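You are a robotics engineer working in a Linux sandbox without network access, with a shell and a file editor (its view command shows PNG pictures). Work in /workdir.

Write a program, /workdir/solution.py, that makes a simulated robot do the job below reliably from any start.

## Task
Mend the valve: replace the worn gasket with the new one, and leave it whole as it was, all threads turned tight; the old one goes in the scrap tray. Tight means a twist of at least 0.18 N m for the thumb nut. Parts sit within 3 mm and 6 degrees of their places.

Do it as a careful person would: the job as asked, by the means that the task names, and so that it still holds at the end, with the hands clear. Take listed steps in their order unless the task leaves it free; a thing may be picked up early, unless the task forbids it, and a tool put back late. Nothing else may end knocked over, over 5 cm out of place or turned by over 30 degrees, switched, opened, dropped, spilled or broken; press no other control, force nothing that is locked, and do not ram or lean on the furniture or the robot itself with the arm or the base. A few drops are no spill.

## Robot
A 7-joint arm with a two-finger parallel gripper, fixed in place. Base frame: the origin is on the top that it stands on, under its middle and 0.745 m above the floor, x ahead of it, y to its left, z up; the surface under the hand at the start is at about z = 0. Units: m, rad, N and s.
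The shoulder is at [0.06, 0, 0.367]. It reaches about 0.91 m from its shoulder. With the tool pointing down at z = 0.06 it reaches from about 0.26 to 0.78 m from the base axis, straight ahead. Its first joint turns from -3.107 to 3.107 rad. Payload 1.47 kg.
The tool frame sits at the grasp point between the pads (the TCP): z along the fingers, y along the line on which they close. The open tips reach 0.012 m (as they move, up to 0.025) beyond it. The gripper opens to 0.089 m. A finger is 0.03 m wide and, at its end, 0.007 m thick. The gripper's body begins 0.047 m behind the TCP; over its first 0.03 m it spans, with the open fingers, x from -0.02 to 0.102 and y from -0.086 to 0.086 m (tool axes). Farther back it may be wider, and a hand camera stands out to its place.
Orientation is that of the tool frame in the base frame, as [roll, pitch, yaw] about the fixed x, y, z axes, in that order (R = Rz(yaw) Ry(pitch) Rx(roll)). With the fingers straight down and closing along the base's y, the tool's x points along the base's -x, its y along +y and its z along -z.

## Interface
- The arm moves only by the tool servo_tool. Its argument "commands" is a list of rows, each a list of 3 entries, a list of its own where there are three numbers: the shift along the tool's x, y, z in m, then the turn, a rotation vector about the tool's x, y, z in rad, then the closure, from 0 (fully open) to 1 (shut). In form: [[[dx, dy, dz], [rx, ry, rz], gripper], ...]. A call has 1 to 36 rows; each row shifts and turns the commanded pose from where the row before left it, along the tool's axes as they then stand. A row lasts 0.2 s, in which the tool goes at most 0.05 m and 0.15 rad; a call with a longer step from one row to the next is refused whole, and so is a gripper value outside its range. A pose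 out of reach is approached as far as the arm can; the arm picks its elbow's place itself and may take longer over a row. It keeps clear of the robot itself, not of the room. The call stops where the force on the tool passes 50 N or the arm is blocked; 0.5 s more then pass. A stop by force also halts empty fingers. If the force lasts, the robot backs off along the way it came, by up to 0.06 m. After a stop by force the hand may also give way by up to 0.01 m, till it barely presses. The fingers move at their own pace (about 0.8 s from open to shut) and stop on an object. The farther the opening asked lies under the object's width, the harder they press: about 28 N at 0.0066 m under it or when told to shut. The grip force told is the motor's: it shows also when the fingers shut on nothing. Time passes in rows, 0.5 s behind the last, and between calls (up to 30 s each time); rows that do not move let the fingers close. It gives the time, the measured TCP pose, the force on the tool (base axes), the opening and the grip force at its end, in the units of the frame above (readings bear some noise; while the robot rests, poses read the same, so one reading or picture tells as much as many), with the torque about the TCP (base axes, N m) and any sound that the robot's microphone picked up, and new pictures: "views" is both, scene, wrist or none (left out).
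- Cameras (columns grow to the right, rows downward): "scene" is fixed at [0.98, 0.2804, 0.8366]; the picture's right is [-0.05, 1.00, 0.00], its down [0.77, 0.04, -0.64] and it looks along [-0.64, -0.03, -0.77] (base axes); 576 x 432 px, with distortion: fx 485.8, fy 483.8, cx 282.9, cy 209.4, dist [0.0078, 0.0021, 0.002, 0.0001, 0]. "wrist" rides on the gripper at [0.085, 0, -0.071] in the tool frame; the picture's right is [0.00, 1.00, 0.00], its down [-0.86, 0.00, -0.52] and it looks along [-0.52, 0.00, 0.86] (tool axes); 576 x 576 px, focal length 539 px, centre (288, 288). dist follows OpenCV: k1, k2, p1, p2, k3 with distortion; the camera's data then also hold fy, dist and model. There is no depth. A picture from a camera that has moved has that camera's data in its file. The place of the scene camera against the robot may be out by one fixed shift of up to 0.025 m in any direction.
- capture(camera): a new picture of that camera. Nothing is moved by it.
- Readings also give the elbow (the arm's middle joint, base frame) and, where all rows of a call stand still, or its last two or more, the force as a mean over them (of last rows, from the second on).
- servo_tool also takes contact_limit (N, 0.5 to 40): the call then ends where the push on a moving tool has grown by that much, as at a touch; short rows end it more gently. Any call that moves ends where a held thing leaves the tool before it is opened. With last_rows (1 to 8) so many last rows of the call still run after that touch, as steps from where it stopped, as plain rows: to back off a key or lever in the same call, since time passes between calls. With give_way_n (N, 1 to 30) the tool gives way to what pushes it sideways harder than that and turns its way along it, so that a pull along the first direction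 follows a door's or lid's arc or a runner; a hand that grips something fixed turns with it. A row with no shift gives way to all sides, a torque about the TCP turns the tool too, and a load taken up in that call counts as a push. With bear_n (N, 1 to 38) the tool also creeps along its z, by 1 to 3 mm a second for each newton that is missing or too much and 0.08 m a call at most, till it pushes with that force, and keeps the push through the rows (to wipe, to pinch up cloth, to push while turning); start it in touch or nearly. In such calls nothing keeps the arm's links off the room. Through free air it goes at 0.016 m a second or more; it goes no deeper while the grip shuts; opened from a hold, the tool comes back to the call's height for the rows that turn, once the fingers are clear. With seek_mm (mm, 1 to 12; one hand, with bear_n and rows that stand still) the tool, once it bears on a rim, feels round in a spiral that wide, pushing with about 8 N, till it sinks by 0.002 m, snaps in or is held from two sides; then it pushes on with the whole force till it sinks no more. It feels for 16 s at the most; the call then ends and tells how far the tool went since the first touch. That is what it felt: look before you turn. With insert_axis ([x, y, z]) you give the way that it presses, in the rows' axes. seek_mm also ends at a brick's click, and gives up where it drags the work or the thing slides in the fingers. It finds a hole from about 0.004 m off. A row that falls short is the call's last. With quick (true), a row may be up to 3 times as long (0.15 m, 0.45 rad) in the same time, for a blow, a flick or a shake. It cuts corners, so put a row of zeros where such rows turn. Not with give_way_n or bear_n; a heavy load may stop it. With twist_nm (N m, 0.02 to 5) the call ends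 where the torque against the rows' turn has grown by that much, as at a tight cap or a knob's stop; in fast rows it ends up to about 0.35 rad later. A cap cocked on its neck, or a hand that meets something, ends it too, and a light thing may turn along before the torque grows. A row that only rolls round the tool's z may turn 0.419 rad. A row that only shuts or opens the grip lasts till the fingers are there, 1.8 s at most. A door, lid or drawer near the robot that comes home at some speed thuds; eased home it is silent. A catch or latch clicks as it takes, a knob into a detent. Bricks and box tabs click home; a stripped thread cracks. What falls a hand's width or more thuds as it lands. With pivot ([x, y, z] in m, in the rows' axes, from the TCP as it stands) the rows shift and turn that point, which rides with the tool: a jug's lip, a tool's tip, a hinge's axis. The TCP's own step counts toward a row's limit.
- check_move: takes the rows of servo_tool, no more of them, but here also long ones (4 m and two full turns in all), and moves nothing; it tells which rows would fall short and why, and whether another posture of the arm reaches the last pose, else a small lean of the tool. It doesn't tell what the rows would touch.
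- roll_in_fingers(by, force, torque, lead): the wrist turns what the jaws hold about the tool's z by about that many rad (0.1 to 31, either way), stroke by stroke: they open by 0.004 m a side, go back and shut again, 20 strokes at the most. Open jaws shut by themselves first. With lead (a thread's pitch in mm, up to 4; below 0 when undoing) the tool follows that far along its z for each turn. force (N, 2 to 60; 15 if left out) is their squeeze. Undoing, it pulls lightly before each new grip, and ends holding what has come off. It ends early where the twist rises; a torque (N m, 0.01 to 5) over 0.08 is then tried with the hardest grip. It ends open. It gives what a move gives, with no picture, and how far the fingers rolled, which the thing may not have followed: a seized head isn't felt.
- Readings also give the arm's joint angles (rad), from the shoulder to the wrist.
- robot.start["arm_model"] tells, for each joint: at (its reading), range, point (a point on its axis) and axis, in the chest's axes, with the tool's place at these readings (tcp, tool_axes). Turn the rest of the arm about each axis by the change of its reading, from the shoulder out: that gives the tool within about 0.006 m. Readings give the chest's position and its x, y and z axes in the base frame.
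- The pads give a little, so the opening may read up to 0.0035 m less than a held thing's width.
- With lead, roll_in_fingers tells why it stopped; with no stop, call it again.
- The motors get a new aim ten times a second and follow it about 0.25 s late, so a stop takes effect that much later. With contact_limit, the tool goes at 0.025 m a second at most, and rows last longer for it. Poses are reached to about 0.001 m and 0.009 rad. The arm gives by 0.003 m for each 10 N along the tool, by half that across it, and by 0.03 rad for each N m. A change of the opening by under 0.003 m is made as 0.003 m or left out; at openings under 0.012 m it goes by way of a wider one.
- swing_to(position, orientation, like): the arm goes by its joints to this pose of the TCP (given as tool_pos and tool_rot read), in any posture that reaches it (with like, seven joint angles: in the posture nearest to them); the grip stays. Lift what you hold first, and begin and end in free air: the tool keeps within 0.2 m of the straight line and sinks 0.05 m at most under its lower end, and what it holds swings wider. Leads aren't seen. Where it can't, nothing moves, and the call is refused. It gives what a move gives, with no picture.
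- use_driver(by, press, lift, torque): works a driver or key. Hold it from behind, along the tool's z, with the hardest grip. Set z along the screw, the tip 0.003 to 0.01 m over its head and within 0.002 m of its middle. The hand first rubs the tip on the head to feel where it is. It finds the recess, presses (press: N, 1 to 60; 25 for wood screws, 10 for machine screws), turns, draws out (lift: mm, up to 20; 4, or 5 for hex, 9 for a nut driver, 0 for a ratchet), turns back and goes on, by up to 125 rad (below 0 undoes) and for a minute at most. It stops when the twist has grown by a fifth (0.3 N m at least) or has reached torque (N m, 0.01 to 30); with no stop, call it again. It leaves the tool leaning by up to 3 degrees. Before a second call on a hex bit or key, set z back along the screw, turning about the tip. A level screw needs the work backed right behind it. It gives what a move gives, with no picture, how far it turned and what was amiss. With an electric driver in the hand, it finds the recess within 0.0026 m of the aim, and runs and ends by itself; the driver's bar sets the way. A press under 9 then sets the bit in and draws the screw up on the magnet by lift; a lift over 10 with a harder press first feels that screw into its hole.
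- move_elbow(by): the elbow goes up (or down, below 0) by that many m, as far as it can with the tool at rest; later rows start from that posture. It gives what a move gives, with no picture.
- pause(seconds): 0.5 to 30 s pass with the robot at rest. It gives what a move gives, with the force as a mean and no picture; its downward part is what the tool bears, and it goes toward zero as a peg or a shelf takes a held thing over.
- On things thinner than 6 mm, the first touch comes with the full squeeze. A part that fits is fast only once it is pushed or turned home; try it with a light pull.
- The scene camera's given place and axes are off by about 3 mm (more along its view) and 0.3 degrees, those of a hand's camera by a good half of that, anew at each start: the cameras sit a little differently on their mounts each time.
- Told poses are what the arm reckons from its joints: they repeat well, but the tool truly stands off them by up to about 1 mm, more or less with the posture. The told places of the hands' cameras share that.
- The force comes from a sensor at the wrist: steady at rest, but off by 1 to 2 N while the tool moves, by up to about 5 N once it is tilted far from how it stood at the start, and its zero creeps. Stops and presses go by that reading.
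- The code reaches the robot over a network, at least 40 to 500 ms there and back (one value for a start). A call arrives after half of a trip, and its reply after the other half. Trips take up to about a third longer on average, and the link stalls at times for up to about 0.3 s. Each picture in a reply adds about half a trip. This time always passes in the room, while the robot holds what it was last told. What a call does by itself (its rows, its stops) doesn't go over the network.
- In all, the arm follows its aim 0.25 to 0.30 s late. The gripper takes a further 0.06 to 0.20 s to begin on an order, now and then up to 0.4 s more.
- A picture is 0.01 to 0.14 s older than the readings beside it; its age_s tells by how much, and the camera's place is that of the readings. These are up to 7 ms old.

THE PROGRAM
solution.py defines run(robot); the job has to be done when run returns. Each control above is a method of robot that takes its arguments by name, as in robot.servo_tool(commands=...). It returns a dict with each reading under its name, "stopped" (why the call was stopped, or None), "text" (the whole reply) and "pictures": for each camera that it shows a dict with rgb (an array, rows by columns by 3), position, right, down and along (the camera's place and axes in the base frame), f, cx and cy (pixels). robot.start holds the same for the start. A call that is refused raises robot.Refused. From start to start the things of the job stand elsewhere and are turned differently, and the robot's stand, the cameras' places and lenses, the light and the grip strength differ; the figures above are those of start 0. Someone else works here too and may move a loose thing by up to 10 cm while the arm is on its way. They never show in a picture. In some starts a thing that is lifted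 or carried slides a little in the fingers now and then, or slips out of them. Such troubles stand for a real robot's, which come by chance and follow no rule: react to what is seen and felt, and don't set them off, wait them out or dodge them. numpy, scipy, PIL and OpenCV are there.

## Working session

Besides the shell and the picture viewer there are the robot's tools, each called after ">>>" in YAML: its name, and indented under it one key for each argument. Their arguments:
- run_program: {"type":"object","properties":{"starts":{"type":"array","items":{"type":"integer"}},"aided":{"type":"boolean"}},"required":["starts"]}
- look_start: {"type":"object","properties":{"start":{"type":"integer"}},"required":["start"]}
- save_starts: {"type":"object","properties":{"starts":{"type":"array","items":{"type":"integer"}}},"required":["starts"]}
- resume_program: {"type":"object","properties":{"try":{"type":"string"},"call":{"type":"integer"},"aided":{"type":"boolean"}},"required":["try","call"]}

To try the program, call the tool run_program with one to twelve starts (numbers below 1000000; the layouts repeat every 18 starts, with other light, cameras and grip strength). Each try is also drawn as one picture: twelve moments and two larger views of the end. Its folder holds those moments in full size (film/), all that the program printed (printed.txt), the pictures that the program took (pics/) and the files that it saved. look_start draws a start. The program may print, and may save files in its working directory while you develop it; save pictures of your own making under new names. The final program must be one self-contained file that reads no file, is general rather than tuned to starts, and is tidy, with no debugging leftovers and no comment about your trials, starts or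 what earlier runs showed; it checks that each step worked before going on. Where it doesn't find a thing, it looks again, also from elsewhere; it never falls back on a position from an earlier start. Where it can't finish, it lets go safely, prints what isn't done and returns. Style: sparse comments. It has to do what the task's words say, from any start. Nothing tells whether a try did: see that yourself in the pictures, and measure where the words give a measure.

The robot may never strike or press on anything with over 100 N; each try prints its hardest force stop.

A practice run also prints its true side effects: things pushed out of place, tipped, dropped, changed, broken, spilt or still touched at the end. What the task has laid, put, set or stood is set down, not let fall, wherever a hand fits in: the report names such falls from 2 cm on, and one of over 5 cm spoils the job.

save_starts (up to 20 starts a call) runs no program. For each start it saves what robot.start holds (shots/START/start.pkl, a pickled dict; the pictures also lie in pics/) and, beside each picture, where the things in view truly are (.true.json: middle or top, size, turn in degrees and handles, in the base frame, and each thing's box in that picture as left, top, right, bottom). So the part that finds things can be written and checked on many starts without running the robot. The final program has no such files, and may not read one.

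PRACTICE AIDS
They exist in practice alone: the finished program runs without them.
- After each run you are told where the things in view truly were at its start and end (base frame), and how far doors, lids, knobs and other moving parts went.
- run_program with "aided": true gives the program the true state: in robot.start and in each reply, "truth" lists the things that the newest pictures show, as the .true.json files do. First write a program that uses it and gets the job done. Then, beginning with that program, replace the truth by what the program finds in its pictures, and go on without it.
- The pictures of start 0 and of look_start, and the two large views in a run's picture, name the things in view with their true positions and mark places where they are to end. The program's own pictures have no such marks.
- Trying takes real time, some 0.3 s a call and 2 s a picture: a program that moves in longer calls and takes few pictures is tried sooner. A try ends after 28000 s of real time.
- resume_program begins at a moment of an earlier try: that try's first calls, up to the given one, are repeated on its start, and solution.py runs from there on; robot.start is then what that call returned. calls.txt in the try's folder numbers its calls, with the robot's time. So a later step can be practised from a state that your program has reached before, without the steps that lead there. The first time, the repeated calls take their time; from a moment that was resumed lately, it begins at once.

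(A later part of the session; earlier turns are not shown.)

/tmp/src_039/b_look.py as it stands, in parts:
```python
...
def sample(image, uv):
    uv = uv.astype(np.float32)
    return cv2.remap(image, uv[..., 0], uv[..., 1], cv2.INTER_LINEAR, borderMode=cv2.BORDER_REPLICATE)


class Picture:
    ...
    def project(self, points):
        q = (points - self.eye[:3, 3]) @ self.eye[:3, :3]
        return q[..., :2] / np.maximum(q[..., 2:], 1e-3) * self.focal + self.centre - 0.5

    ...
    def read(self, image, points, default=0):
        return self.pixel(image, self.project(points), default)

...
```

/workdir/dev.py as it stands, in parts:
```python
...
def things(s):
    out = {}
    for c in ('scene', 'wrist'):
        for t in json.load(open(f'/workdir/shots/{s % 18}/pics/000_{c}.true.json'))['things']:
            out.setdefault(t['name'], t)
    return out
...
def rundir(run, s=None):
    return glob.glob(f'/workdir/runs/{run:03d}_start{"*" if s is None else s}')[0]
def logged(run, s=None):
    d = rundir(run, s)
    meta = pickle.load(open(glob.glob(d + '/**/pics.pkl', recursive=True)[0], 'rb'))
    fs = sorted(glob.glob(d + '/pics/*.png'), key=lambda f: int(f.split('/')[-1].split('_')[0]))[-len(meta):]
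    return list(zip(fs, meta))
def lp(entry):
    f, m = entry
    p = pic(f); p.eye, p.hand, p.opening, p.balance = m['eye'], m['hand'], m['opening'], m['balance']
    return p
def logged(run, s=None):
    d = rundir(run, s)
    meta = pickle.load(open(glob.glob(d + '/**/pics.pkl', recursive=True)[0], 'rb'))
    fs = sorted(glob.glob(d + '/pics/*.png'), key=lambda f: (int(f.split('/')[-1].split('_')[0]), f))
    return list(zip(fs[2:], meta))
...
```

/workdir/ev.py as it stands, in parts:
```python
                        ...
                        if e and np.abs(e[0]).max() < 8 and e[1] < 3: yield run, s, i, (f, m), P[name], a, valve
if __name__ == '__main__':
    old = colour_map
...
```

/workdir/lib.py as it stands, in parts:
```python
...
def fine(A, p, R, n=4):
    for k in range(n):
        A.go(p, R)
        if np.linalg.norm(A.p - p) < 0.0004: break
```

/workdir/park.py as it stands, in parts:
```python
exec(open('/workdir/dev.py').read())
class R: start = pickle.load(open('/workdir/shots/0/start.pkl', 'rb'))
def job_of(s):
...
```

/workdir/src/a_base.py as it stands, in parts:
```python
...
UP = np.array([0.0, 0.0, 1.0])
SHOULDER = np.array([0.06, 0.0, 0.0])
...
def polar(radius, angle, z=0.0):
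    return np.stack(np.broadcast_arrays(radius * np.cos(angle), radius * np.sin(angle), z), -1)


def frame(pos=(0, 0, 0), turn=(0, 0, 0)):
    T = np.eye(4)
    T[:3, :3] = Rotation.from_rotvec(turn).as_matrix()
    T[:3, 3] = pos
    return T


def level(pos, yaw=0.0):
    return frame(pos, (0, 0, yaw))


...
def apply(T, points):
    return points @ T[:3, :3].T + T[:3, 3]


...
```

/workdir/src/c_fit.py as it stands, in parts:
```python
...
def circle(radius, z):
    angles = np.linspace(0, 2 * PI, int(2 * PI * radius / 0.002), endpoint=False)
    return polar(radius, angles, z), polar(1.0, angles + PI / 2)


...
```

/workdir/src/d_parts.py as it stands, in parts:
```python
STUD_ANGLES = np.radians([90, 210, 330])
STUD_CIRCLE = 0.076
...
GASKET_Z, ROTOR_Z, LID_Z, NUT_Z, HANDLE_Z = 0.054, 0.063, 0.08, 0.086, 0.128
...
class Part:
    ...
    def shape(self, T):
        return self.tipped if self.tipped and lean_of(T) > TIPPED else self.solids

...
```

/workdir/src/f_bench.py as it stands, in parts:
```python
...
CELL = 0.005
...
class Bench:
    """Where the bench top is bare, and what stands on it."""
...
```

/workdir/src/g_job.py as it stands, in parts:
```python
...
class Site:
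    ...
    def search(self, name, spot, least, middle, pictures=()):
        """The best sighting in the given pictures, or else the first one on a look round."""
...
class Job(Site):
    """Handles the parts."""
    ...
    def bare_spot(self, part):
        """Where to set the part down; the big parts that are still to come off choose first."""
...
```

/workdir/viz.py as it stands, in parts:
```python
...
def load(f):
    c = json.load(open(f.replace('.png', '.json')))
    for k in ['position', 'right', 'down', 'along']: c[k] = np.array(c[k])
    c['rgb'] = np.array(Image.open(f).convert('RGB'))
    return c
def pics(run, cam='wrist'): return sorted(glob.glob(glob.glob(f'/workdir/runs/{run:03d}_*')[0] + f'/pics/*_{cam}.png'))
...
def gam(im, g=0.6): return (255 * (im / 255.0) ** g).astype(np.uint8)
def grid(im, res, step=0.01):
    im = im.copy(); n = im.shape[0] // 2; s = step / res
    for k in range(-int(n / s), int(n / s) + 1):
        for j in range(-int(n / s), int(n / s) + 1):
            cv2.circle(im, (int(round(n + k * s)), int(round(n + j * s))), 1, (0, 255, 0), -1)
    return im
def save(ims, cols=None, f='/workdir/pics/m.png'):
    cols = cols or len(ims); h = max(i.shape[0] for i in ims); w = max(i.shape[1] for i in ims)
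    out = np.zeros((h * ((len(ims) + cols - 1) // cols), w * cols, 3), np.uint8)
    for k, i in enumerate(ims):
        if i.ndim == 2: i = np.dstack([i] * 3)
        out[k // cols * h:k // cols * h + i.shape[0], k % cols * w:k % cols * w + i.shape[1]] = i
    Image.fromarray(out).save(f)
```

>>> run_program:
  starts: [48,73,74,75,76,77,78,79,80,81]
  aided: true

```text
start 48: the program ran to its end; ended at 1467 s after 528 calls; force stops 0; side effects: none; picture: runs/042_start48/film.png
truly, at the start (base frame, m): new gasket middle [0.362, 0.405, 0.005], turned 87.0 degrees; valve lid middle [0.213, 0.353, 0.1], turned 45.0 degrees; thumb nut middle [0.169, 0.397, 0.095], turned 45.0 degrees; thumb nut middle [0.203, 0.269, 0.096], turned 45.0 degrees; thumb nut middle [0.296, 0.363, 0.096], turned 45.0 degrees; valve handle middle [0.223, 0.343, 0.145], turned 45.0 degrees; valve scrap top [0.435, 0.647, 0.004], turned 45.0 degrees
truly, at the end (base frame, m): valve lid middle [0.213, 0.353, 0.1], turned 45.0 degrees; thumb nut middle [0.169, 0.397, 0.096], turned 171.0 degrees; thumb nut middle [0.203, 0.269, 0.096], turned 134.0 degrees; thumb nut middle [0.296, 0.363, 0.096], turned -85.0 degrees; valve handle middle [0.223, 0.343, 0.145], turned 45.0 degrees; worn gasket middle [0.434, 0.648, 0.009], turned 148.0 degrees; valve scrap top [0.435, 0.647, 0.004], turned 45.0 degrees; leaflet middle [0.004, 0.49, 0.133], turned 46.0 degrees
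524 1467.2 END cpu 83 {'FIND': 2, 'UNTWIST': 2, 'CRAMPED': 1, 'slipped': 2}

start 73: the program ran to its end; ended at 1143 s after 449 calls; force stops 0; side effects: none; picture: runs/042_start73/film.png
truly, at the start (base frame, m): new gasket middle [0.381, 0.471, 0.005], turned -51.0 degrees; valve lid middle [0.213, 0.353, 0.1], turned 45.0 degrees; thumb nut middle [0.169, 0.397, 0.095], turned 45.0 degrees; thumb nut middle [0.203, 0.269, 0.096], turned 45.0 degrees; thumb nut middle [0.296, 0.363, 0.096], turned 45.0 degrees; valve handle middle [0.223, 0.343, 0.145], turned 45.0 degrees; valve scrap top [0.435, 0.647, 0.004], turned 45.0 degrees
truly, at the end (base frame, m): valve lid middle [0.214, 0.353, 0.1], turned 45.0 degrees; thumb nut middle [0.169, 0.397, 0.096], turned -110.0 degrees; thumb nut middle [0.203, 0.269, 0.096], turned 119.0 degrees; thumb nut middle [0.296, 0.363, 0.096], turned 135.0 degrees; valve handle middle [0.223, 0.343, 0.145], turned 45.0 degrees; worn gasket middle [0.433, 0.649, 0.009], turned 142.0 degrees; valve scrap top [0.435, 0.647, 0.004], turned 45.0 degrees
449 1143.4 END cpu 33 {'UNTWIST': 1}

start 74: the program ran to its end; ended at 1237 s after 482 calls; force stops 0; side effects: none; picture: runs/042_start74/film.png
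truly, at the start (base frame, m): new gasket middle [0.266, 0.534, 0.005], turned 135.0 degrees; valve rotor middle [0.223, 0.343, 0.106], turned 45.0 degrees; valve lid middle [0.213, 0.353, 0.1], turned 45.0 degrees; thumb nut middle [0.169, 0.397, 0.095], turned 45.0 degrees; thumb nut middle [0.203, 0.269, 0.096], turned 45.0 degrees; thumb nut middle [0.296, 0.363, 0.096], turned 45.0 degrees; valve handle middle [0.223, 0.343, 0.145], turned 45.0 degrees; valve scrap top [0.435, 0.647, 0.004], turned 45.0 degrees
truly, at the end (base frame, m): valve rotor middle [0.223, 0.344, 0.106], turned 45.0 degrees; valve lid middle [0.213, 0.353, 0.1], turned 45.0 degrees; thumb nut middle [0.169, 0.397, 0.096], turned -170.0 degrees; thumb nut middle [0.203, 0.269, 0.096], turned -99.0 degrees; thumb nut middle [0.296, 0.363, 0.096], turned 7.0 degrees; valve handle middle [0.223, 0.344, 0.145], turned 45.0 degrees; worn gasket middle [0.434, 0.648, 0.009], turned 148.0 degrees; valve scrap top [0.435, 0.647, 0.004], turned 45.0 degrees
480 1237.4 END cpu 61 {'FIND': 2, 'UNTWIST': 1, 'CRAMPED': 1, 'slipped': 1}

start 75: the program ran to its end; ended at 1235 s after 466 calls; force stops 0; side effects: none; picture: runs/042_start75/film.png
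truly, at the start (base frame, m): new gasket middle [0.386, 0.32, 0.005], turned -60.0 degrees; valve lid middle [0.213, 0.282, 0.1], turned 45.0 degrees; thumb nut middle [0.169, 0.326, 0.095], turned 45.0 degrees; thumb nut middle [0.203, 0.199, 0.096], turned 45.0 degrees; thumb nut middle [0.296, 0.292, 0.096], turned 45.0 degrees; valve handle middle [0.223, 0.272, 0.145], turned 45.0 degrees; valve scrap top [0.435, 0.576, 0.004], turned 45.0 degrees
truly, at the end (base frame, m): valve lid middle [0.214, 0.282, 0.1], turned 45.0 degrees; thumb nut middle [0.169, 0.326, 0.096], turned -109.0 degrees; thumb nut middle [0.203, 0.199, 0.096], turned 112.0 degrees; thumb nut middle [0.296, 0.292, 0.096], turned 44.0 degrees; valve handle middle [0.223, 0.272, 0.145], turned 45.0 degrees; worn gasket middle [0.436, 0.577, 0.009], turned 148.0 degrees; valve scrap top [0.435, 0.577, 0.004], turned 45.0 degrees
466 1234.9 END cpu 35 {'FIND': 1, 'UNTWIST': 4, 'CRAMPED': 5}

start 76: the program ran to its end; ended at 1209 s after 461 calls; force stops 0; side effects: none; picture: runs/042_start76/film.png
truly, at the start (base frame, m): new gasket middle [0.459, 0.361, 0.005], turned 85.0 degrees; valve lid middle [0.248, 0.317, 0.1], turned 45.0 degrees; thumb nut middle [0.204, 0.361, 0.095], turned 45.0 degrees; thumb nut middle [0.238, 0.234, 0.096], turned 45.0 degrees; thumb nut middle [0.332, 0.327, 0.096], turned 45.0 degrees; valve handle middle [0.258, 0.308, 0.145], turned 45.0 degrees; valve scrap top [0.47, 0.612, 0.004], turned 45.0 degrees; scrap tray middle [0.47, 0.612, 0.011], turned 45.0 degrees
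truly, at the end (base frame, m): valve lid middle [0.248, 0.317, 0.1], turned 45.0 degrees; thumb nut middle [0.204, 0.361, 0.096], turned -170.0 degrees; thumb nut middle [0.238, 0.234, 0.096], turned 138.0 degrees; thumb nut middle [0.332, 0.327, 0.096], turned 37.0 degrees; valve handle middle [0.258, 0.307, 0.145], turned 45.0 degrees; worn gasket middle [0.471, 0.614, 0.009], turned 142.0 degrees; valve scrap top [0.471, 0.612, 0.004], turned 45.0 degrees
461 1208.5 END cpu 33 {}

start 77: the program ran to its end; ended at 1193 s after 468 calls; force stops 0; side effects: none; picture: runs/042_start77/film.png
truly, at the start (base frame, m): new gasket middle [0.383, -0.334, 0.005], turned 57.0 degrees; valve rotor middle [0.237, -0.187, 0.106], turned -45.0 degrees; valve lid middle [0.247, -0.178, 0.1], turned -45.0 degrees; thumb nut middle [0.291, -0.134, 0.095], turned -45.0 degrees; thumb nut middle [0.163, -0.168, 0.096], turned -45.0 degrees; thumb nut middle [0.257, -0.261, 0.096], turned -45.0 degrees; valve handle middle [0.237, -0.187, 0.145], turned -45.0 degrees; valve scrap top [0.541, -0.4, 0.004], turned -45.0 degrees
truly, at the end (base frame, m): valve rotor middle [0.236, -0.188, 0.106], turned -46.0 degrees; valve lid middle [0.246, -0.178, 0.1], turned -45.0 degrees; thumb nut middle [0.291, -0.134, 0.096], turned 92.0 degrees; thumb nut middle [0.163, -0.168, 0.096], turned 136.0 degrees; thumb nut middle [0.257, -0.261, 0.096], turned -3.0 degrees; valve handle middle [0.236, -0.188, 0.145], turned -45.0 degrees; worn gasket middle [0.542, -0.399, 0.009], turned 48.0 degrees; valve scrap top [0.541, -0.4, 0.004], turned -45.0 degrees
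468 1193.0 END cpu 33 {'UNTWIST': 4, 'CRAMPED': 1}

start 78: the program ran to its end; ended at 1128 s after 429 calls; force stops 0; side effects: none; picture: runs/042_start78/film.png
truly, at the start (base frame, m): new gasket middle [0.204, 0.383, 0.005], turned 159.0 degrees; valve lid middle [0.284, 0.282, 0.1], turned 45.0 degrees; thumb nut middle [0.24, 0.326, 0.095], turned 45.0 degrees; thumb nut middle [0.274, 0.199, 0.096], turned 45.0 degrees; thumb nut middle [0.367, 0.292, 0.096], turned 45.0 degrees; valve handle middle [0.293, 0.272, 0.145], turned 45.0 degrees; valve scrap top [0.506, 0.576, 0.004], turned 45.0 degrees
truly, at the end (base frame, m): valve lid middle [0.284, 0.283, 0.1], turned 45.0 degrees; thumb nut middle [0.24, 0.326, 0.096], turned -167.0 degrees; thumb nut middle [0.274, 0.199, 0.096], turned 136.0 degrees; thumb nut middle [0.367, 0.292, 0.096], turned 77.0 degrees; valve handle middle [0.294, 0.273, 0.145], turned 45.0 degrees; worn gasket middle [0.506, 0.58, 0.009], turned 148.0 degrees; valve scrap top [0.506, 0.577, 0.004], turned 45.0 degrees
429 1127.8 END cpu 31 {'UNTWIST': 1, 'CRAMPED': 1}

start 79: the program ran to its end; ended at 1144 s after 452 calls; force stops 0; side effects: none; picture: runs/042_start79/film.png
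truly, at the start (base frame, m): new gasket middle [0.383, 0.368, 0.005], turned 11.0 degrees; valve rotor middle [0.223, 0.272, 0.106], turned 45.0 degrees; valve lid middle [0.213, 0.282, 0.1], turned 45.0 degrees; thumb nut middle [0.169, 0.326, 0.095], turned 45.0 degrees; thumb nut middle [0.203, 0.199, 0.096], turned 45.0 degrees; thumb nut middle [0.296, 0.292, 0.096], turned 45.0 degrees; valve handle middle [0.223, 0.272, 0.145], turned 45.0 degrees; valve scrap top [0.435, 0.576, 0.004], turned 45.0 degrees
truly, at the end (base frame, m): valve rotor middle [0.223, 0.273, 0.106], turned 45.0 degrees; valve lid middle [0.213, 0.282, 0.1], turned 45.0 degrees; thumb nut middle [0.169, 0.326, 0.096], turned -111.0 degrees; thumb nut middle [0.203, 0.199, 0.096], turned 134.0 degrees; thumb nut middle [0.296, 0.292, 0.096], turned 67.0 degrees; valve handle middle [0.223, 0.273, 0.145], turned 45.0 degrees; worn gasket middle [0.434, 0.576, 0.009], turned 148.0 degrees; valve scrap top [0.435, 0.576, 0.004], turned 45.0 degrees
452 1144.3 END cpu 33 {'UNTWIST': 2, 'CRAMPED': 1}

start 80: the program ran to its end; ended at 1221 s after 477 calls; force stops 0; side effects: none; picture: runs/042_start80/film.png
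truly, at the start (base frame, m): new gasket middle [0.463, -0.026, 0.005], turned 171.0 degrees; valve lid middle [0.3, 0.099, 0.1], turned 0.0 degrees; thumb nut middle [0.3, 0.161, 0.095], turned 0.0 degrees; thumb nut middle [0.234, 0.047, 0.096], turned 0.0 degrees; thumb nut middle [0.366, 0.047, 0.096], turned 0.0 degrees; valve handle middle [0.3, 0.085, 0.145], turned 0.0 degrees; valve scrap top [0.665, 0.15, 0.004], turned 0.0 degrees; scrap tray middle [0.665, 0.15, 0.011], turned 0.0 degrees
truly, at the end (base frame, m): valve rotor middle [0.3, 0.085, 0.106], turned -1.0 degrees; valve lid middle [0.3, 0.098, 0.1], turned 0.0 degrees; thumb nut middle [0.3, 0.161, 0.096], turned 149.0 degrees; thumb nut middle [0.234, 0.047, 0.096], turned 176.0 degrees; thumb nut middle [0.366, 0.047, 0.096], turned 17.0 degrees; valve handle middle [0.3, 0.085, 0.145], turned 0.0 degrees; worn gasket middle [0.665, 0.153, 0.009], turned 100.0 degrees; valve scrap top [0.665, 0.15, 0.004], turned 0.0 degrees
477 1220.9 END cpu 33 {'UNTWIST': 4, 'CRAMPED': 1}

start 81: the program ran to its end; ended at 1277 s after 493 calls; force stops 0; side effects: none; picture: runs/042_start81/film.png
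truly, at the start (base frame, m): new gasket middle [0.364, -0.389, 0.005], turned 171.0 degrees; valve lid middle [0.282, -0.142, 0.1], turned -45.0 degrees; thumb nut middle [0.326, -0.098, 0.095], turned -45.0 degrees; thumb nut middle [0.199, -0.132, 0.096], turned -45.0 degrees; thumb nut middle [0.292, -0.225, 0.096], turned -45.0 degrees; valve handle middle [0.272, -0.152, 0.145], turned -45.0 degrees; valve scrap top [0.576, -0.364, 0.004], turned -45.0 degrees
truly, at the end (base frame, m): valve lid middle [0.282, -0.143, 0.1], turned -45.0 degrees; thumb nut middle [0.326, -0.098, 0.096], turned 14.0 degrees; thumb nut middle [0.199, -0.132, 0.096], turned 129.0 degrees; thumb nut middle [0.292, -0.225, 0.096], turned -14.0 degrees; valve handle middle [0.272, -0.152, 0.145], turned -47.0 degrees; worn gasket middle [0.578, -0.365, 0.009], turned 48.0 degrees; valve scrap top [0.577, -0.364, 0.004], turned -45.0 degrees; leaflet middle [0.411, 0.072, 0.133], turned -30.0 degrees
493 1277.4 END cpu 51 {'FIND': 2, 'UNTWIST': 3}
```

```bash
cd /workdir && for s in 48 74 75 81; do echo "== $s"; grep -n -E "CARRY|RAISE|FIND|found|EXAMINE|UNTWIST|tighten|seen|snap" runs/042_start$s/log.txt | cut -c1-230 | grep -v "CARRY thumb"; done
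```

```text
== 48
11: 22   57.6 CARRY handle
70:162  492.1 CARRY lid
80:174  526.0 RAISE LOST a part slipped out of the fingers
81:174  526.0    seen scene [('new gasket', [0.362, 0.405, 0.005], 87.0, 0), ('valve rotor', [0.223, 0.343, 0.106], 45.0, 0), ('valve lid', [0.213, 0.352, 0.1], 45.0, 0), ('thumb nut', [0.273, 0.624, 0.01], 61.0, 0), ('thumb nut',
82:174  526.0    seen wrist [('new gasket', [0.362, 0.405, 0.005], 87.0, 0), ('valve rotor', [0.223, 0.343, 0.106], 45.0, 0), ('valve lid', [0.213, 0.352, 0.1], 45.0, 0), ('thumb nut', [0.273, 0.624, 0.01], 61.0, 0), ('thumb nut',
83:176  530.9 FIND lid
85:180  536.7   EXAMINE lid [223.2, 343.1, 80.7] [0.0, 0.1, 44.7] lean 0 | true [0.213, 0.352, 0.1] yaw 45.0 tilt 0 err [0.3, 1.0, 0.7] dyaw -0.3
91:187  550.5   found #39 [0.29, 0.88] [223.2, 342.9, 78.9] [0.0, -0.0, 44.6] lean 0 | true [0.213, 0.352, 0.1] yaw 45.0 tilt 0 err [0.3, 0.8, -1.1] dyaw -0.4
101:199  604.5 RAISE LOST a part slipped out of the fingers
102:199  604.5    seen scene [('new gasket', [0.362, 0.405, 0.005], 87.0, 0), ('valve rotor', [0.223, 0.343, 0.106], 45.0, 0), ('valve lid', [0.213, 0.353, 0.1], 45.0, 0), ('thumb nut', [0.273, 0.624, 0.01], 61.0, 0), ('thumb nut'
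103:199  604.5    seen wrist [('new gasket', [0.362, 0.405, 0.005], 87.0, 0), ('valve rotor', [0.223, 0.343, 0.106], 45.0, 0), ('valve lid', [0.213, 0.353, 0.1], 45.0, 0), ('thumb nut', [0.273, 0.624, 0.01], 61.0, 0), ('thumb nut'
104:201  609.2 FIND lid
106:204  613.9   EXAMINE lid [227.8, 352.4, 106.4] [2.6, -4.1, 44.5] lean 5 | true [0.213, 0.353, 0.1] yaw 45.0 tilt 0 err [4.5, 7.7, 26.4] dyaw -0.5
112:211  626.4   found #49 [0.56] [223.0, 343.3, 79.0] [0.0, -0.0, 44.8] lean 0 | true [0.213, 0.353, 0.1] yaw 45.0 tilt 0 err [0.1, 0.2, -1.0] dyaw -0.2
126:232  701.5 CARRY rotor
140:253  753.0 CARRY worn gasket
153:274  808.7 CARRY new gasket
156:276  814.7 UNTWIST [-0.372, 1.278, 1.206, 1.96, -0.96, 0.923, -1.21] [0.87 0.51 0.09 1.6  0.   0.44 0.  ]
163:291  862.8 RAISE CRAMPED a pose is out of reach
164:291  862.8 UNTWIST LOADED [2.393, 0.421, -1.087, 2.635, 0.426, 0.037, 0.536] [ 1.08  0.44  0.15 -0.64  0.    0.44  0.  ]
183:322  937.5 CARRY rotor
195:340  973.2 CARRY lid
221:402 1140.4   tighten True [0.16, 0.24, 0.32, 0.39] z 0.0001 w 0.0244
236:444 1268.8   tighten True [0.25, 0.26, 0.31, 0.34] z 0.0001 w 0.024
251:490 1396.1   tighten True [0.2, 0.23, 0.26, 0.44, 0.43] z 0.0 w 0.0244
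252:492 1399.4 CARRY handle
266:515 1448.6     servo_tool {'bear_n': 38, 'give_way_n': 2} z 0.1872 F [-0.9, 0.8, 39.5] T -0.04 w 0.0 ['heard: snap'] 
== 74
11: 22   54.4 CARRY handle
69:158  444.0 CARRY lid
84:181  499.1 CARRY rotor
98:202  545.9 CARRY worn gasket
100:203  549.2 RAISE CRAMPED a pose is out of reach
101:203  549.2 UNTWIST [1.178, 1.016, 0.553, 0.419, -0.471, 1.752, 0.094] [1.3  0.68 0.37 0.   0.   0.01 0.  ]
115:227  605.9 CARRY new gasket
127:245  639.8 CARRY rotor
139:263  674.2 CARRY lid
144:268  684.9 RAISE LOST the lid is not where it was
145:270  688.2 FIND lid
147:273  693.6   EXAMINE lid [378.0, 469.8, 0.4] [0.0, -0.0, 38.7] lean 0 | true [0.37, 0.481, 0.02] yaw 39.0 tilt 0 err [-0.8, -0.3, 0.4] dyaw -0.3
153:280  710.4   found #63 [0.07, 0.13, 0.29] [378.0, 470.1, 0.0] [0.0, -0.0, 38.7] lean 0 | true [0.37, 0.481, 0.02] yaw 39.0 tilt 0 err [-0.8, -0.0, 0.0] dyaw -0.3
173:311  797.3 RAISE LOST a part slipped out of the fingers
174:311  797.3    seen scene [('valve rotor', [0.223, 0.343, 0.106], 45.0, 0), ('valve lid', [0.213, 0.353, 0.1], 45.0, 0), ('thumb nut', [0.311, 0.465, 0.01], 101.0, 0), ('thumb nut', [0.383, 0.293, 0.01], 133.0, 0), ('thumb nut'
175:311  797.3    seen wrist [('valve rotor', [0.223, 0.343, 0.106], 45.0, 0), ('valve lid', [0.213, 0.353, 0.1], 45.0, 0), ('thumb nut', [0.311, 0.465, 0.01], 101.0, 0), ('thumb nut', [0.383, 0.293, 0.01], 133.0, 0), ('thumb nut'
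176:313  801.0 FIND thumb nut
178:316  806.8   EXAMINE thumb nut [310.8, 463.6, -0.1] [0.0, -0.0, 0.0] lean 0 | true [0.311, 0.465, 0.01] yaw 101.0 tilt 0 err [-0.2, -1.4, -0.6] dyaw 0.0
184:323  821.9   found #77 [0.0, 0.0] [311.1, 464.0, 0.0] [0.0, -0.0, -58.7] lean 0 | true [0.311, 0.465, 0.01] yaw 101.0 tilt 0 err [0.1, -1.0, -0.5] dyaw 0.0
198:360  931.5   tighten True [0.42, 0.45] z 0.0001 w 0.0248
213:404 1055.8   tighten True [0.1, 0.0, 0.17, 0.2, 0.27, 0.31] z 0.0001 w 0.0239
228:444 1167.3   tighten True [0.23, 0.34, 0.31] z 0.0 w 0.026
229:446 1170.1 CARRY handle
244:471 1220.1     servo_tool {'bear_n': 38, 'give_way_n': 2} z 0.1865 F [-0.8, 0.8, 38.5] T 0.01 w 0.0 ['heard: snap'] 
== 75
11: 23   57.1 CARRY handle
41: 79  221.7 RAISE CRAMPED a pose is out of reach
42: 79  221.7 UNTWIST [0.791, 1.021, 0.044, 0.356, -0.044, 1.765, 0.14] [ 0.8   0.67  0.37 -0.13 -0.01  0.   -0.  ]
60:124  357.6 RAISE CRAMPED a pose is out of reach
61:124  357.6 UNTWIST [0.796, 0.983, -0.323, 0.457, 0.265, 1.717, -0.04] [ 0.71  0.68  0.37 -0.02 -0.01  0.   -0.  ]
77:168  482.8 CARRY lid
91:189  536.0 CARRY rotor
105:210  584.4 CARRY worn gasket
118:232  638.1 CARRY new gasket
130:251  675.6 CARRY rotor
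133:253  681.9 RAISE CRAMPED a pose is out of reach
134:253  681.9 UNTWIST [0.611, 1.37, 0.831, 0.457, 2.33, -1.443, -2.766] [ 0.74  0.58  0.16 -0.17  0.01  0.01  0.  ]
136:254  683.3 RAISE CRAMPED a pose is out of reach
148:274  729.9 CARRY lid
165:298  781.1 RAISE LOST the thumb nut is not where it was
166:300  784.1 FIND thumb nut
168:301  787.5 RAISE CRAMPED a pose is out of reach
169:301  787.5 UNTWIST [0.806, 1.009, -0.061, 0.361, 0.056, 1.763, 1.311] [ 0.8   0.67  0.38 -1.32  0.01 -0.   -0.  ]
172:307  797.4   EXAMINE thumb nut [477.4, 408.3, -0.0] [0.0, -0.0, 0.0] lean 0 | true [0.477, 0.409, 0.01] yaw 101.0 tilt 0 err [0.4, -0.7, -0.5] dyaw 0.0
178:314  813.2   found #67 [0.0, 0.0, 0.0] [477.1, 408.6, 0.0] [0.0, -0.0, -120.1] lean 0 | true [0.477, 0.409, 0.01] yaw 101.0 tilt 0 err [0.1, -0.4, -0.5] dyaw 0.0
192:351  929.6   tighten True [0.3, 0.47] z 0.0001 w 0.025
207:390 1047.8   tighten True [0.34, 0.3] z 0.0001 w 0.025
222:431 1164.1   tighten True [0.22, 0.37, 0.38] z 0.0001 w 0.025
223:433 1167.3 CARRY handle
237:457 1217.5     servo_tool {'bear_n': 38, 'give_way_n': 2} z 0.1869 F [1.8, -0.6, 37.2] T -0.02 w 0.0 ['heard: snap'] 
== 81
11: 24   63.5 CARRY handle
60:130  362.5 UNTWIST [0.407, -0.564, -1.258, 2.7, -0.787, 0.808, 1.115] [-0.77  0.32  0.18 -0.54 -0.    0.   -0.  ]
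72:170  475.0 CARRY lid
87:194  532.4 CARRY rotor
101:215  578.4 CARRY worn gasket
114:236  627.6 CARRY new gasket
119:241  635.7 RAISE LOST the new gasket is not where it was
120:243  638.5 FIND new gasket
122:246  646.2   EXAMINE new gasket [310.4, -384.8, -0.0] [0.0, -0.0, 23.1] lean 0 | true [0.312, -0.385, 0.005] yaw 167.0 tilt 0 err [-1.6, 0.2, -0.5] dyaw 0.1
128:253  662.4   found #54 [0.07, 0.13, 0.34] [311.1, -384.7, 0.0] [0.0, -0.0, 23.0] lean 0 | true [0.312, -0.385, 0.005] yaw 167.0 tilt 0 err [-0.9, 0.3, -0.5] dyaw -0.0
140:271  699.9 CARRY rotor
152:289  732.4 CARRY lid
178:345  878.3   tighten True [0.28, 0.31] z 0.0001 w 0.024
193:387 1000.1   tighten True [0.19, 0.33, 0.45] z 0.0 w 0.024
197:392 1014.2 UNTWIST [1.998, -1.038, -2.161, 1.702, -1.018, 0.997, 0.665] [-0.36  0.58  0.09 -0.08  0.   -0.   -0.  ]
210:434 1138.4   tighten True [0.22, 0.28, 0.32] z 0.0001 w 0.024
211:436 1141.0 CARRY handle
215:440 1148.2 RAISE LOST the handle is not where it was
216:442 1151.0 FIND handle
218:445 1155.7   EXAMINE handle [259.9, -322.4, 1.4] [4.3, -0.1, -58.5] lean 4 | true [0.256, -0.319, 0.022] yaw -63.0 tilt 35 err [2.8, -4.1, -3.2] dyaw 4.5
224:452 1170.1   found #86 [0.19, 0.51] [263.1, -324.7, 7.8] [12.0, -31.1, -58.5] lean 36 | true [0.256, -0.319, 0.022] yaw -63.0 tilt 35 err [-1.0, 0.5, 0.1] dyaw 4.5
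227:454 1190.8 UNTWIST [0.735, -0.716, -2.173, 3.04, 0.079, -0.716, -0.724] [-1.08  0.33  0.1   0.12  0.21  0.59  0.06]
240:482 1258.2     servo_tool {'bear_n': 38, 'give_way_n': 2} z 0.1867 F [0.6, 0.7, 37.9] T -0.06 w 0.0 ['heard: snap'] 
```

```bash
cd /workdir && sed -n 11,26p runs/042_start81/log.txt | cut -c1-220; sed -n 211,242p runs/042_start81/log.txt | cut -c1-220; python3 - <<'E'
import pickle
m=pickle.load(open('/workdir/runs/042_start81/pics.pkl','rb'))
last=None
for i,e in enumerate(m):
    for t in e['truth'] or []:
        if t['name']=='valve handle':
            v=(t['centre'],t['yaw'],t['tilt'])
            if v!=last: print(i,e['n'],v)
            last=v; li=(i,e['n'])
            print('   seen',i,e['n'],end='')
E
```

```text
 24   63.5 CARRY handle
 26   77.2     at [-0.91  0.55  0.39  0.    0.3 ] over 0.39 [ 0.09  0.04 -1.01  1.92  0.05  0.89 -0.04]
 27   77.2   recheck #10 [0.98] 
 27   77.2   reach handle [-0.62  0.26  0.16 -0.16 -0.   -0.    0.  ] awk 0.78
 29   88.7     at [-0.62  0.26  0.24 -0.16 -0.  ] over 0.39 [-0.04 -0.75 -0.61  2.86 -0.48  1.    0.55]
 29   88.7     at [-0.62  0.26  0.24 -0.16 -0.  ] over 0.00 [-0.04 -0.75 -0.61  2.86 -0.48  1.    0.55]
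 30   88.7   see handle #11 [0.89] shift 0.5 [271.8, -152.1, 128.4] [0.0, -0.0, -44.8] | true [0.272, -0.152, 0.145] yaw -45.0 tilt 0 err [-0.2, -0.1, 0.9] dyaw 0.2
 32   91.4   see handle #12 [0.92] shift 0.2 [271.9, -152.2, 128.2] [0.0, -0.0, -44.8] | true [0.272, -0.152, 0.145] yaw -45.0 tilt 0 err [-0.1, -0.2, 0.7] dyaw 0.2
 35   96.1   hand handle #13 [0.72, 0.73] chg [0.2, 1.0, 0.2] [-0.0, -0.1, 0.0] w 0.0299 28.0 | true [0.273, -0.152, 0.145] yaw -45.0 tilt 0 err [-0.3, 0.0, 1.1] dyaw 0.2
 36  100.2     servo_tool {} z 0.1901 F [-0.6, -0.2, -0.5] T 0.01 w 0.0299 ['heard: pop'] 
 39  110.9     at [-1.01  0.38  0.04 -0.03 -0.  ] over 0.20 [-0.3   0.52 -0.56  2.48  0.91  0.34 -0.63]
 40  110.9   hand handle #14 [0.83, 0.81] chg [-0.6, 0.2, -0.1] [-0.1, 0.5, -5.3] w 0.0296 27.3 | true [0.262, -0.321, 0.03] yaw -65.0 tilt 1 err [-0.3, 0.3, 0.2] dyaw -0.4
 42  114.6     servo_tool {'contact_limit': 4} z 0.0329 F [-0.1, -0.4, 0.1] T 0.02 w 0.0296 [] stopped in row 8: touch; cp now lies on the row's line, as far along as the tool got
 42  114.6   put [261.8, -322.0, 0.5] [0.0, -0.4, -60.1] home [272.8, -152.0, 128.6] [-0.0, -0.2, -44.8] q [-0.382, 0.545, -0.469, 2.466, 0.972, 0.288, -0.785]
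 45  117.2   see handle #15 [0.85] shift 0.4 [261.8, -322.0, 0.9] [0.0, -0.4, -60.2] | true [0.262, -0.322, 0.018] yaw -60.0 tilt 0 err [-0.2, 0.1, 0.4] dyaw -0.2
 45  117.2 CARRY thumb nut
436 1141.0 CARRY handle
436 1141.0   reach handle [-1.01  0.38  0.03 -0.04  0.    0.01  0.  ] awk 0.00
438 1147.2     at [-1.01  0.38  0.11 -0.04  0.01] over 0.16 [-0.58  0.2  -0.39  2.59  0.22  0.36 -0.11]
439 1148.2     at [-1.01  0.38  0.11 -0.04  0.01] over 0.11 [-0.58  0.2  -0.4   2.59  0.22  0.36 -0.11]
440 1148.2 RAISE LOST the handle is not where it was
442 1151.0 FIND handle
444 1155.7     at [-1.01  0.44  0.39 -0.    0.3 ] over 0.39 [-0.56 -0.38 -0.39  2.3  -0.21  0.91  0.16]
445 1155.7   EXAMINE handle [259.9, -322.4, 1.4] [4.3, -0.1, -58.5] lean 4 | true [0.256, -0.319, 0.022] yaw -63.0 tilt 35 err [2.8, -4.1, -3.2] dyaw 4.5
447 1166.2     at [-0.93  0.35  0.21 -0.09  0.2 ] over 0.39 [-0.6  -0.31 -0.37  2.79 -0.28  0.46  0.3 ]
449 1168.2     at [-1.17  0.41  0.21  0.15  0.2 ] over 0.21 [-0.58 -0.13 -0.61  2.62 -0.1   0.44 -0.1 ]
451 1170.1     at [-0.96  0.46  0.21 -0.06  0.2 ] over 0.21 [-0.45  0.05 -0.5   2.44  0.02  0.46  0.05]
452 1170.1     make_out 3 q 0.95 ('[263.1, -324.7, 7.8] [-12.0, 31.1, 121.5]', 'lean 36', 'bottom -0.5') # [87, 88, 89]
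452 1170.1   examined True
452 1170.1   found #86 [0.19, 0.51] [263.1, -324.7, 7.8] [12.0, -31.1, -58.5] lean 36 | true [0.256, -0.319, 0.022] yaw -63.0 tilt 35 err [-1.0, 0.5, 0.1] dyaw 4.5
452 1170.1   reach handle [-1.03  0.37  0.03  0.07  0.21  0.59  0.06] awk 5.03
454 1190.8     at [-1.08  0.33  0.1   0.12  0.59] over 0.21 [ 0.74 -0.72 -2.17  3.04  0.08 -0.72 -0.72]
454 1190.8 UNTWIST [0.735, -0.716, -2.173, 3.04, 0.079, -0.716, -0.724] [-1.08  0.33  0.1   0.12  0.21  0.59  0.06]
457 1201.8 SWING [-0.883, -0.035, -0.175, 2.194, 0.457, 0.428, -0.325]
460 1218.3     at [-1.08  0.33  0.1   0.12  0.59] over 0.37 [-1.4   0.11  0.24  2.79  2.42  0.41 -2.54]
461 1218.3   see handle #90 [0.97] shift 0.7 [263.7, -324.9, 8.1] [12.0, -31.1, -59.0] | true [0.256, -0.319, 0.022] yaw -63.0 tilt 35 err [-0.3, 0.3, 0.4] dyaw 4.0
463 1221.0   see handle #91 [0.92] shift 0.4 [263.6, -325.2, 8.2] [12.0, -31.1, -59.0] | true [0.256, -0.319, 0.022] yaw -63.0 tilt 35 err [-0.5, 0.0, 0.5] dyaw 4.0
466 1225.7   hand handle #92 [0.88, 0.86] chg [0.2, -0.0, -0.1] [0.0, 0.2, 0.0] w 0.0299 28.0 | true [0.256, -0.319, 0.022] yaw -63.0 tilt 35 err [-0.5, -0.3, 0.6] dyaw 4.0
470 1234.7     at [-0.62  0.26  0.19 -0.16  0.  ] over 0.20 [-1.29 -0.66  0.78  2.91  0.62  0.83 -0.29]
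471 1234.7   hand handle #93 [0.17, 0.71] chg [0.2, -0.7, -4.5] [-3.8, -13.4, 4.1] w 0.0299 27.8 | true [0.269, -0.148, 0.169] yaw -40.0 tilt 15 err [0.9, -0.4, 0.9] dyaw -0.6
473 1241.1     servo_tool {'contact_limit': 4} z 0.1684 F [-0.3, -1.0, 0.5] T -0.01 w 0.0299 [] stopped in row 19: touch; cp now lies on the row's line, as far along as the tool got
473 1241.1   put [272.6, -152.1, 131.3] [0.1, -0.2, -44.9] home [272.8, -152.0, 128.6] [-0.0, -0.2, -44.8] q [-1.543, -0.3, 0.885, 2.726, 0.415, 0.888, -0.161]
476 1244.0   see handle #94 [0.88] shift 1.2 [272.3, -152.6, 130.2] [0.1, -0.2, -46.5] | true [0.272, -0.152, 0.146] yaw -47.0 tilt 0 err [0.2, -0.5, 1.7] dyaw 0.5
479 1248.1     at [-0.62  0.26  0.21  0.   -0.  ] over 0.21 [-1.27 -0.7   0.72  2.88  0.57  0.91 -0.44]
481 1253.5     servo_tool {'contact_limit': 3} z 0.188 F [-0.7, -0.4, 0.6] T 0.01 w 0.0 [] stopped in row 17: touch; cp now lies on the row's line, as far along as the tool got
482 1258.2     servo_tool {'bear_n': 38, 'give_way_n': 2} z 0.1867 F [0.6, 0.7, 37.9] T -0.06 w 0.0 ['heard: snap'] 
486 1267.6     at [-0.61  0.61  0.4   0.    0.5 ] over 0.40 [-1.6   0.22  1.05  1.89 -0.32  0.66  0.22]
487 1267.6   recheck #95 [0.71] 
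0 1 ([0.272, -0.152, 0.145], -45.0, 0)
   seen 0 1   seen 1 5   seen 2 7   seen 3 9   seen 4 11   seen 5 14   seen 6 16   seen 7 18   seen 8 21   seen 9 24   seen 10 27   seen 11 30   seen 12 3213 35 ([0.273, -0.152, 0.145], -45.0, 0)
   seen 13 3514 40 ([0.262, -0.321, 0.03], -65.0, 1)
   seen 14 4015 45 ([0.262, -0.322, 0.018], -60.0, 0)
   seen 15 45   seen 16 48   seen 17 51   seen 18 53   seen 19 56   seen 20 80   seen 21 85   seen 22 89   seen 23 91   seen 24 94   seen 25 120   seen 26 125   seen 27 128   seen 28 136   seen 29 138   seen 30 141   seen 31 165   seen 32 170   seen 33 173   seen 34 176   seen 35 179   seen 36 181   seen 37 184   seen 38 189   seen 39 194   seen 40 197   seen 41 200   seen 42 202   seen 43 205   seen 44 210   seen 45 215   seen 46 218   seen 47 221   seen 48 223   seen 49 226   seen 50 231   seen 51 236   seen 52 239   seen 53 241   seen 54 246   seen 55 249   seen 56 251   seen 57 253   seen 58 256   seen 59 258   seen 60 26161 266 ([0.256, -0.319, 0.022], -63.0, 35)
   seen 61 266   seen 62 271   seen 63 274   seen 64 276   seen 65 279   seen 66 284   seen 67 289   seen 68 292   seen 69 294   seen 70 297   seen 71 302   seen 72 308   seen 73 311   seen 74 313   seen 75 316   seen 76 321   seen 77 350   seen 78 352   seen 79 355   seen 80 360   seen 81 399   seen 82 401   seen 83 404   seen 84 409   seen 85 440   seen 86 445   seen 87 448   seen 88 450   seen 89 452   seen 90 461   seen 91 463   seen 92 46693 471 ([0.269, -0.148, 0.169], -40.0, 15)
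   seen 93 47194 476 ([0.272, -0.152, 0.146], -47.0, 0)
   seen 94 47695 487 ([0.272, -0.152, 0.145], -47.0, 0)
   seen 95 487   seen 96 490
```

```bash
cd /workdir && sed -n 114,140p runs/042_start81/log.txt | cut -c1-220; python3 - <<'E'
exec(open('/workdir/dev.py').read())
L=logged(42,81)
print(len(L), L[59][0], L[60][0], L[61][0])
save([gam(lp(L[i]).rgb,0.8) for i in (59,60,61)],3)
E
```

```text
236  627.6 CARRY new gasket
236  627.6   reach new gasket [-0.85  0.49  0.03 -1.5   0.    0.44 -0.  ] awk 0.15
238  633.0     at [-0.85  0.49  0.09 -1.5   0.44] over 0.09 [-0.1   0.65 -0.61  2.14 -0.16  0.52  1.86]
238  633.0     at [-0.85  0.49  0.09 -1.5   0.44] over 0.00 [-0.1   0.65 -0.61  2.14 -0.16  0.52  1.86]
239  633.0   see new gasket #52 [0.97] shift 0.9 [363.8, -388.5, -0.1] [0.0, -0.0, 27.3] | true [0.364, -0.389, 0.005] yaw 171.0 tilt 0 err [-0.2, 0.5, -0.6] dyaw 0.3
241  635.7 RAISE LOST the new gasket is not where it was
243  638.5 FIND new gasket
245  646.2     at [-0.91  0.55  0.39  0.    0.3 ] over 0.39 [ 0.03  0.04 -0.95  1.92  0.04  0.89 -0.03]
246  646.2   EXAMINE new gasket [310.4, -384.8, -0.0] [0.0, -0.0, 23.1] lean 0 | true [0.312, -0.385, 0.005] yaw 167.0 tilt 0 err [-1.6, 0.2, -0.5] dyaw 0.1
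248  658.5     at [-0.92  0.42  0.18 -0.08  0.3 ] over 0.39 [ 0.01 -0.06 -0.96  2.68 -0.3   0.22  0.31]
250  660.4     at [-1.12  0.47  0.18  0.13  0.3 ] over 0.18 [-0.2   0.17 -0.88  2.48  0.53  0.29 -0.55]
252  662.4     at [-0.94  0.52  0.18 -0.05  0.3 ] over 0.18 [-0.1   0.35 -0.8   2.28  0.6   0.37 -0.38]
253  662.4     make_out 3 q 0.92 ('[311.1, -384.7, 0.1] [0.1, -0.4, 95.0]', 'lean 0', 'bottom -0.3') # [55, 56, 57]
253  662.4   examined True
253  662.4   found #54 [0.07, 0.13, 0.34] [311.1, -384.7, 0.0] [0.0, -0.0, 23.0] lean 0 | true [0.312, -0.385, 0.005] yaw 167.0 tilt 0 err [-0.9, 0.3, -0.5] dyaw -0.0
253  662.4   reach new gasket [-0.93  0.46  0.03 -1.5  -0.    0.44  0.  ] awk 0.15
255  675.2     at [-0.93  0.46  0.09 -1.5   0.44] over 0.18 [ 0.38  1.01 -1.09  2.22  0.79  0.64  1.22]
255  675.2     at [-0.93  0.46  0.09 -1.5   0.44] over 0.00 [ 0.38  1.01 -1.09  2.22  0.79  0.64  1.22]
256  675.2   see new gasket #58 [0.95] shift 0.6 [311.6, -385.1, -0.2] [0.0, -0.0, 23.0] | true [0.312, -0.385, 0.005] yaw 167.0 tilt 0 err [-0.4, -0.1, -0.7] dyaw -0.0
258  678.0   see new gasket #59 [0.94] shift 0.3 [311.8, -385.3, -0.3] [0.0, -0.0, 23.0] | true [0.312, -0.385, 0.005] yaw 167.0 tilt 0 err [-0.2, -0.3, -0.8] dyaw -0.0
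261  681.4   hand new gasket #60 [0.82, 0.81] chg [0.2, -0.3, 0.3] [-0.1, 0.0, -0.3] w 0.0068 28.0 | true [0.312, -0.386, 0.005] yaw 167.0 tilt 0 err [0.3, 0.5, -0.6] dyaw -0.3
265  690.5     at [-0.51  0.27  0.12 -1.84  0.44] over 0.15 [ 1.45  0.89 -1.43  2.74  0.82  0.81  1.55]
266  690.5   hand new gasket #61 [0.67, 0.68] chg [0.0, -0.1, -0.0] [0.1, 0.0, 0.0] w 0.0068 27.6 | true [0.273, -0.152, 0.094] yaw 171.0 tilt 0 err [0.2, 0.2, -0.5] dyaw -0.3
268  697.2     servo_tool {'contact_limit': 4} z 0.0851 F [-0.1, -0.5, -0.5] T -0.01 w 0.0068 [] stopped in row 24: touch; cp now lies on the row's line, as far along as the tool got
268  697.2   put [272.3, -152.0, 53.8] [-0.2, 0.2, 26.8] home [272.4, -152.1, 53.6] [-0.0, -0.0, -45.2] q [1.318, 0.89, -1.236, 2.726, 0.92, 0.702, 1.538]
271  699.9   see new gasket #62 [0.72] shift 0.4 [272.1, -152.1, 54.1] [-0.2, 0.2, 26.7] | true [0.272, -0.152, 0.059] yaw 171.0 tilt 0 err [0.1, -0.1, -0.4] dyaw -0.3
271  699.9 CARRY rotor
97 /workdir/runs/042_start81/pics/303_wrist.png /workdir/runs/042_start81/pics/306_wrist.png /workdir/runs/042_start81/pics/311_wrist.png
```

View /workdir/pics/m.png

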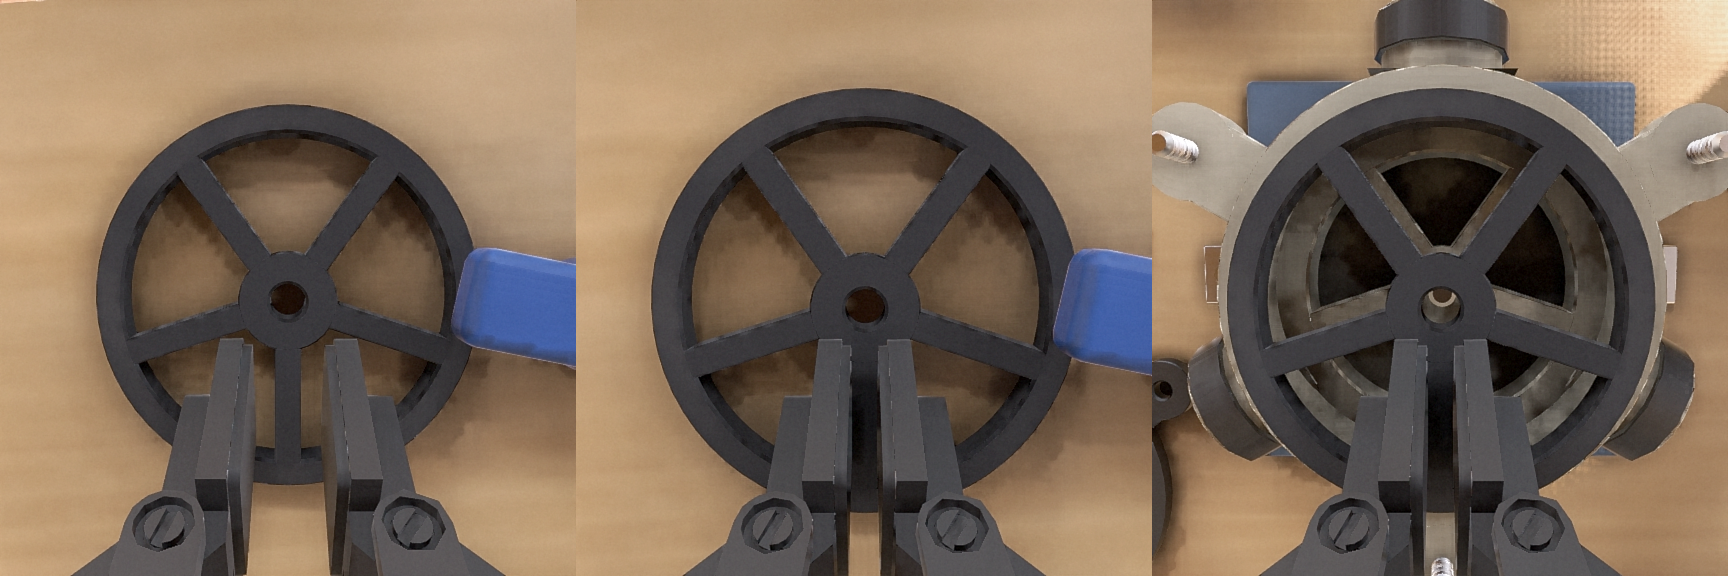

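```bash
cd /workdir
cat > off.py <<'E'
exec(open('/workdir/dev.py').read())
import re, ast
class R: start = pickle.load(open('/workdir/shots/0/start.pkl', 'rb'))
def job_of(run, s):
    L = logged(run, s)
    line = [l for l in open(rundir(run, s) + '/log.txt') if ' valve [' in l and ' lens ' in l][0]
    n = int(line.split()[0])
    def pose(key):
        a, b = re.search(key + r' (\[[^\]]*\]) (\[[^\]]*\])', line).groups()
        return level(np.array(ast.literal_eval(a)) / 1000, np.radians(ast.literal_eval(b)[2]))
    ps = [lp(e) for e in L if 'wrist' in e[0] and e[1]['n'] <= n and 'hand' in e[1]]
    ps = [p for p in ps if p.hand[2, 3] > 0.25]
    for p in ps: p.balance = ps[-1].balance
    j = Job(R); j.valve, j.tray, j.new.pose = pose('valve'), pose('tray'), pose('new')
    seats = [HANDLE_Z * UP, *polar(STUD_CIRCLE, STUD_ANGLES, NUT_Z), LID_Z * UP, ROTOR_Z * UP, GASKET_Z * UP]
    for part, seat in zip(j.parts, seats): part.pose = part.home = j.valve @ frame(seat)
    j.bench = Bench(j.valve, ps, j.things())
    return j, ps
def layouts():
    out = {}
    for d in sorted(glob.glob('/workdir/runs/04[0-9]_start*') + glob.glob('/workdir/runs/03[689]_start*')):
        run, s = map(int, re.search(r'(\d+)_start(\d+)$', d).groups())
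        out[s % 18] = (run, s)
    return [out[k] for k in sorted(out)]
def draw(j, ps, label='', marks=()):
    b = j.bench
    acc = np.zeros(b.grid.shape, np.float32); n = np.zeros(b.grid.shape[:2])
    for p in ps[::-1]:
        uv = p.project(b.grid); seen = p.read(p.clear, b.grid, False)
        acc += sample(p.smooth, uv) * seen[..., None]; n += seen
    im = cv2.resize((acc / np.maximum(n, 1)[..., None]).astype(np.uint8), None, fx=2, fy=2)
    def px(P): return tuple(np.rint((np.asarray(P)[:2] - b.origin[:2])[::-1] / CELL * 2).astype(int).tolist())
    cs, _ = cv2.findContours(cv2.resize((b.margin > 0).astype(np.uint8), None, fx=2, fy=2), cv2.RETR_LIST, cv2.CHAIN_APPROX_NONE)
    cv2.drawContours(im, cs, -1, (0, 255, 0), 1)
    for m, r, t in j.things(): cv2.circle(im, px(m), int(r / CELL * 2), (255, 255, 255), 1)
    for T, c in marks:
        cv2.line(im, px(T[:3, 3]), px(apply(T, np.array([0, 0, -0.25]))), c, 2); cv2.circle(im, px(T[:3, 3]), 3, c, -1)
    cv2.circle(im, px(SHOULDER), 4, (255, 0, 0), -1)
    for r in (0.4, 0.6): cv2.circle(im, px(SHOULDER), int(r / CELL * 2), (90, 90, 255), 1)
    im = np.ascontiguousarray(im[::-1, ::-1][20:-20, 20:-20])
    cv2.putText(im, str(label), (5, 20), 0, 0.7, (255, 255, 255), 2)
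    return im
if __name__ == '__main__':
    ims, jobs = [], {}
    for run, s in layouts():
        j, ps = job_of(run, s)
        jobs[s % 18] = dict(valve=j.valve, tray=j.tray, new=j.new.pose, origin=j.bench.origin, grid=j.bench.grid, margin=j.bench.margin, space=j.bench.space)
        for part in (j.handle, *j.nuts, j.lid, j.rotor):
            part.pose, part.habit = frame(j.bare_spot(part)), part.hold.frames[0]
        ims.append(cv2.resize(draw(j, ps, s % 18), None, fx=0.7, fy=0.7, interpolation=cv2.INTER_AREA))
    pickle.dump(jobs, open('/workdir/jobs.pkl', 'wb'))
    save(ims, 6)
E
time python3 off.py
```

```text
real	0m41.065s
user	0m40.968s
sys	0m0.176s
```

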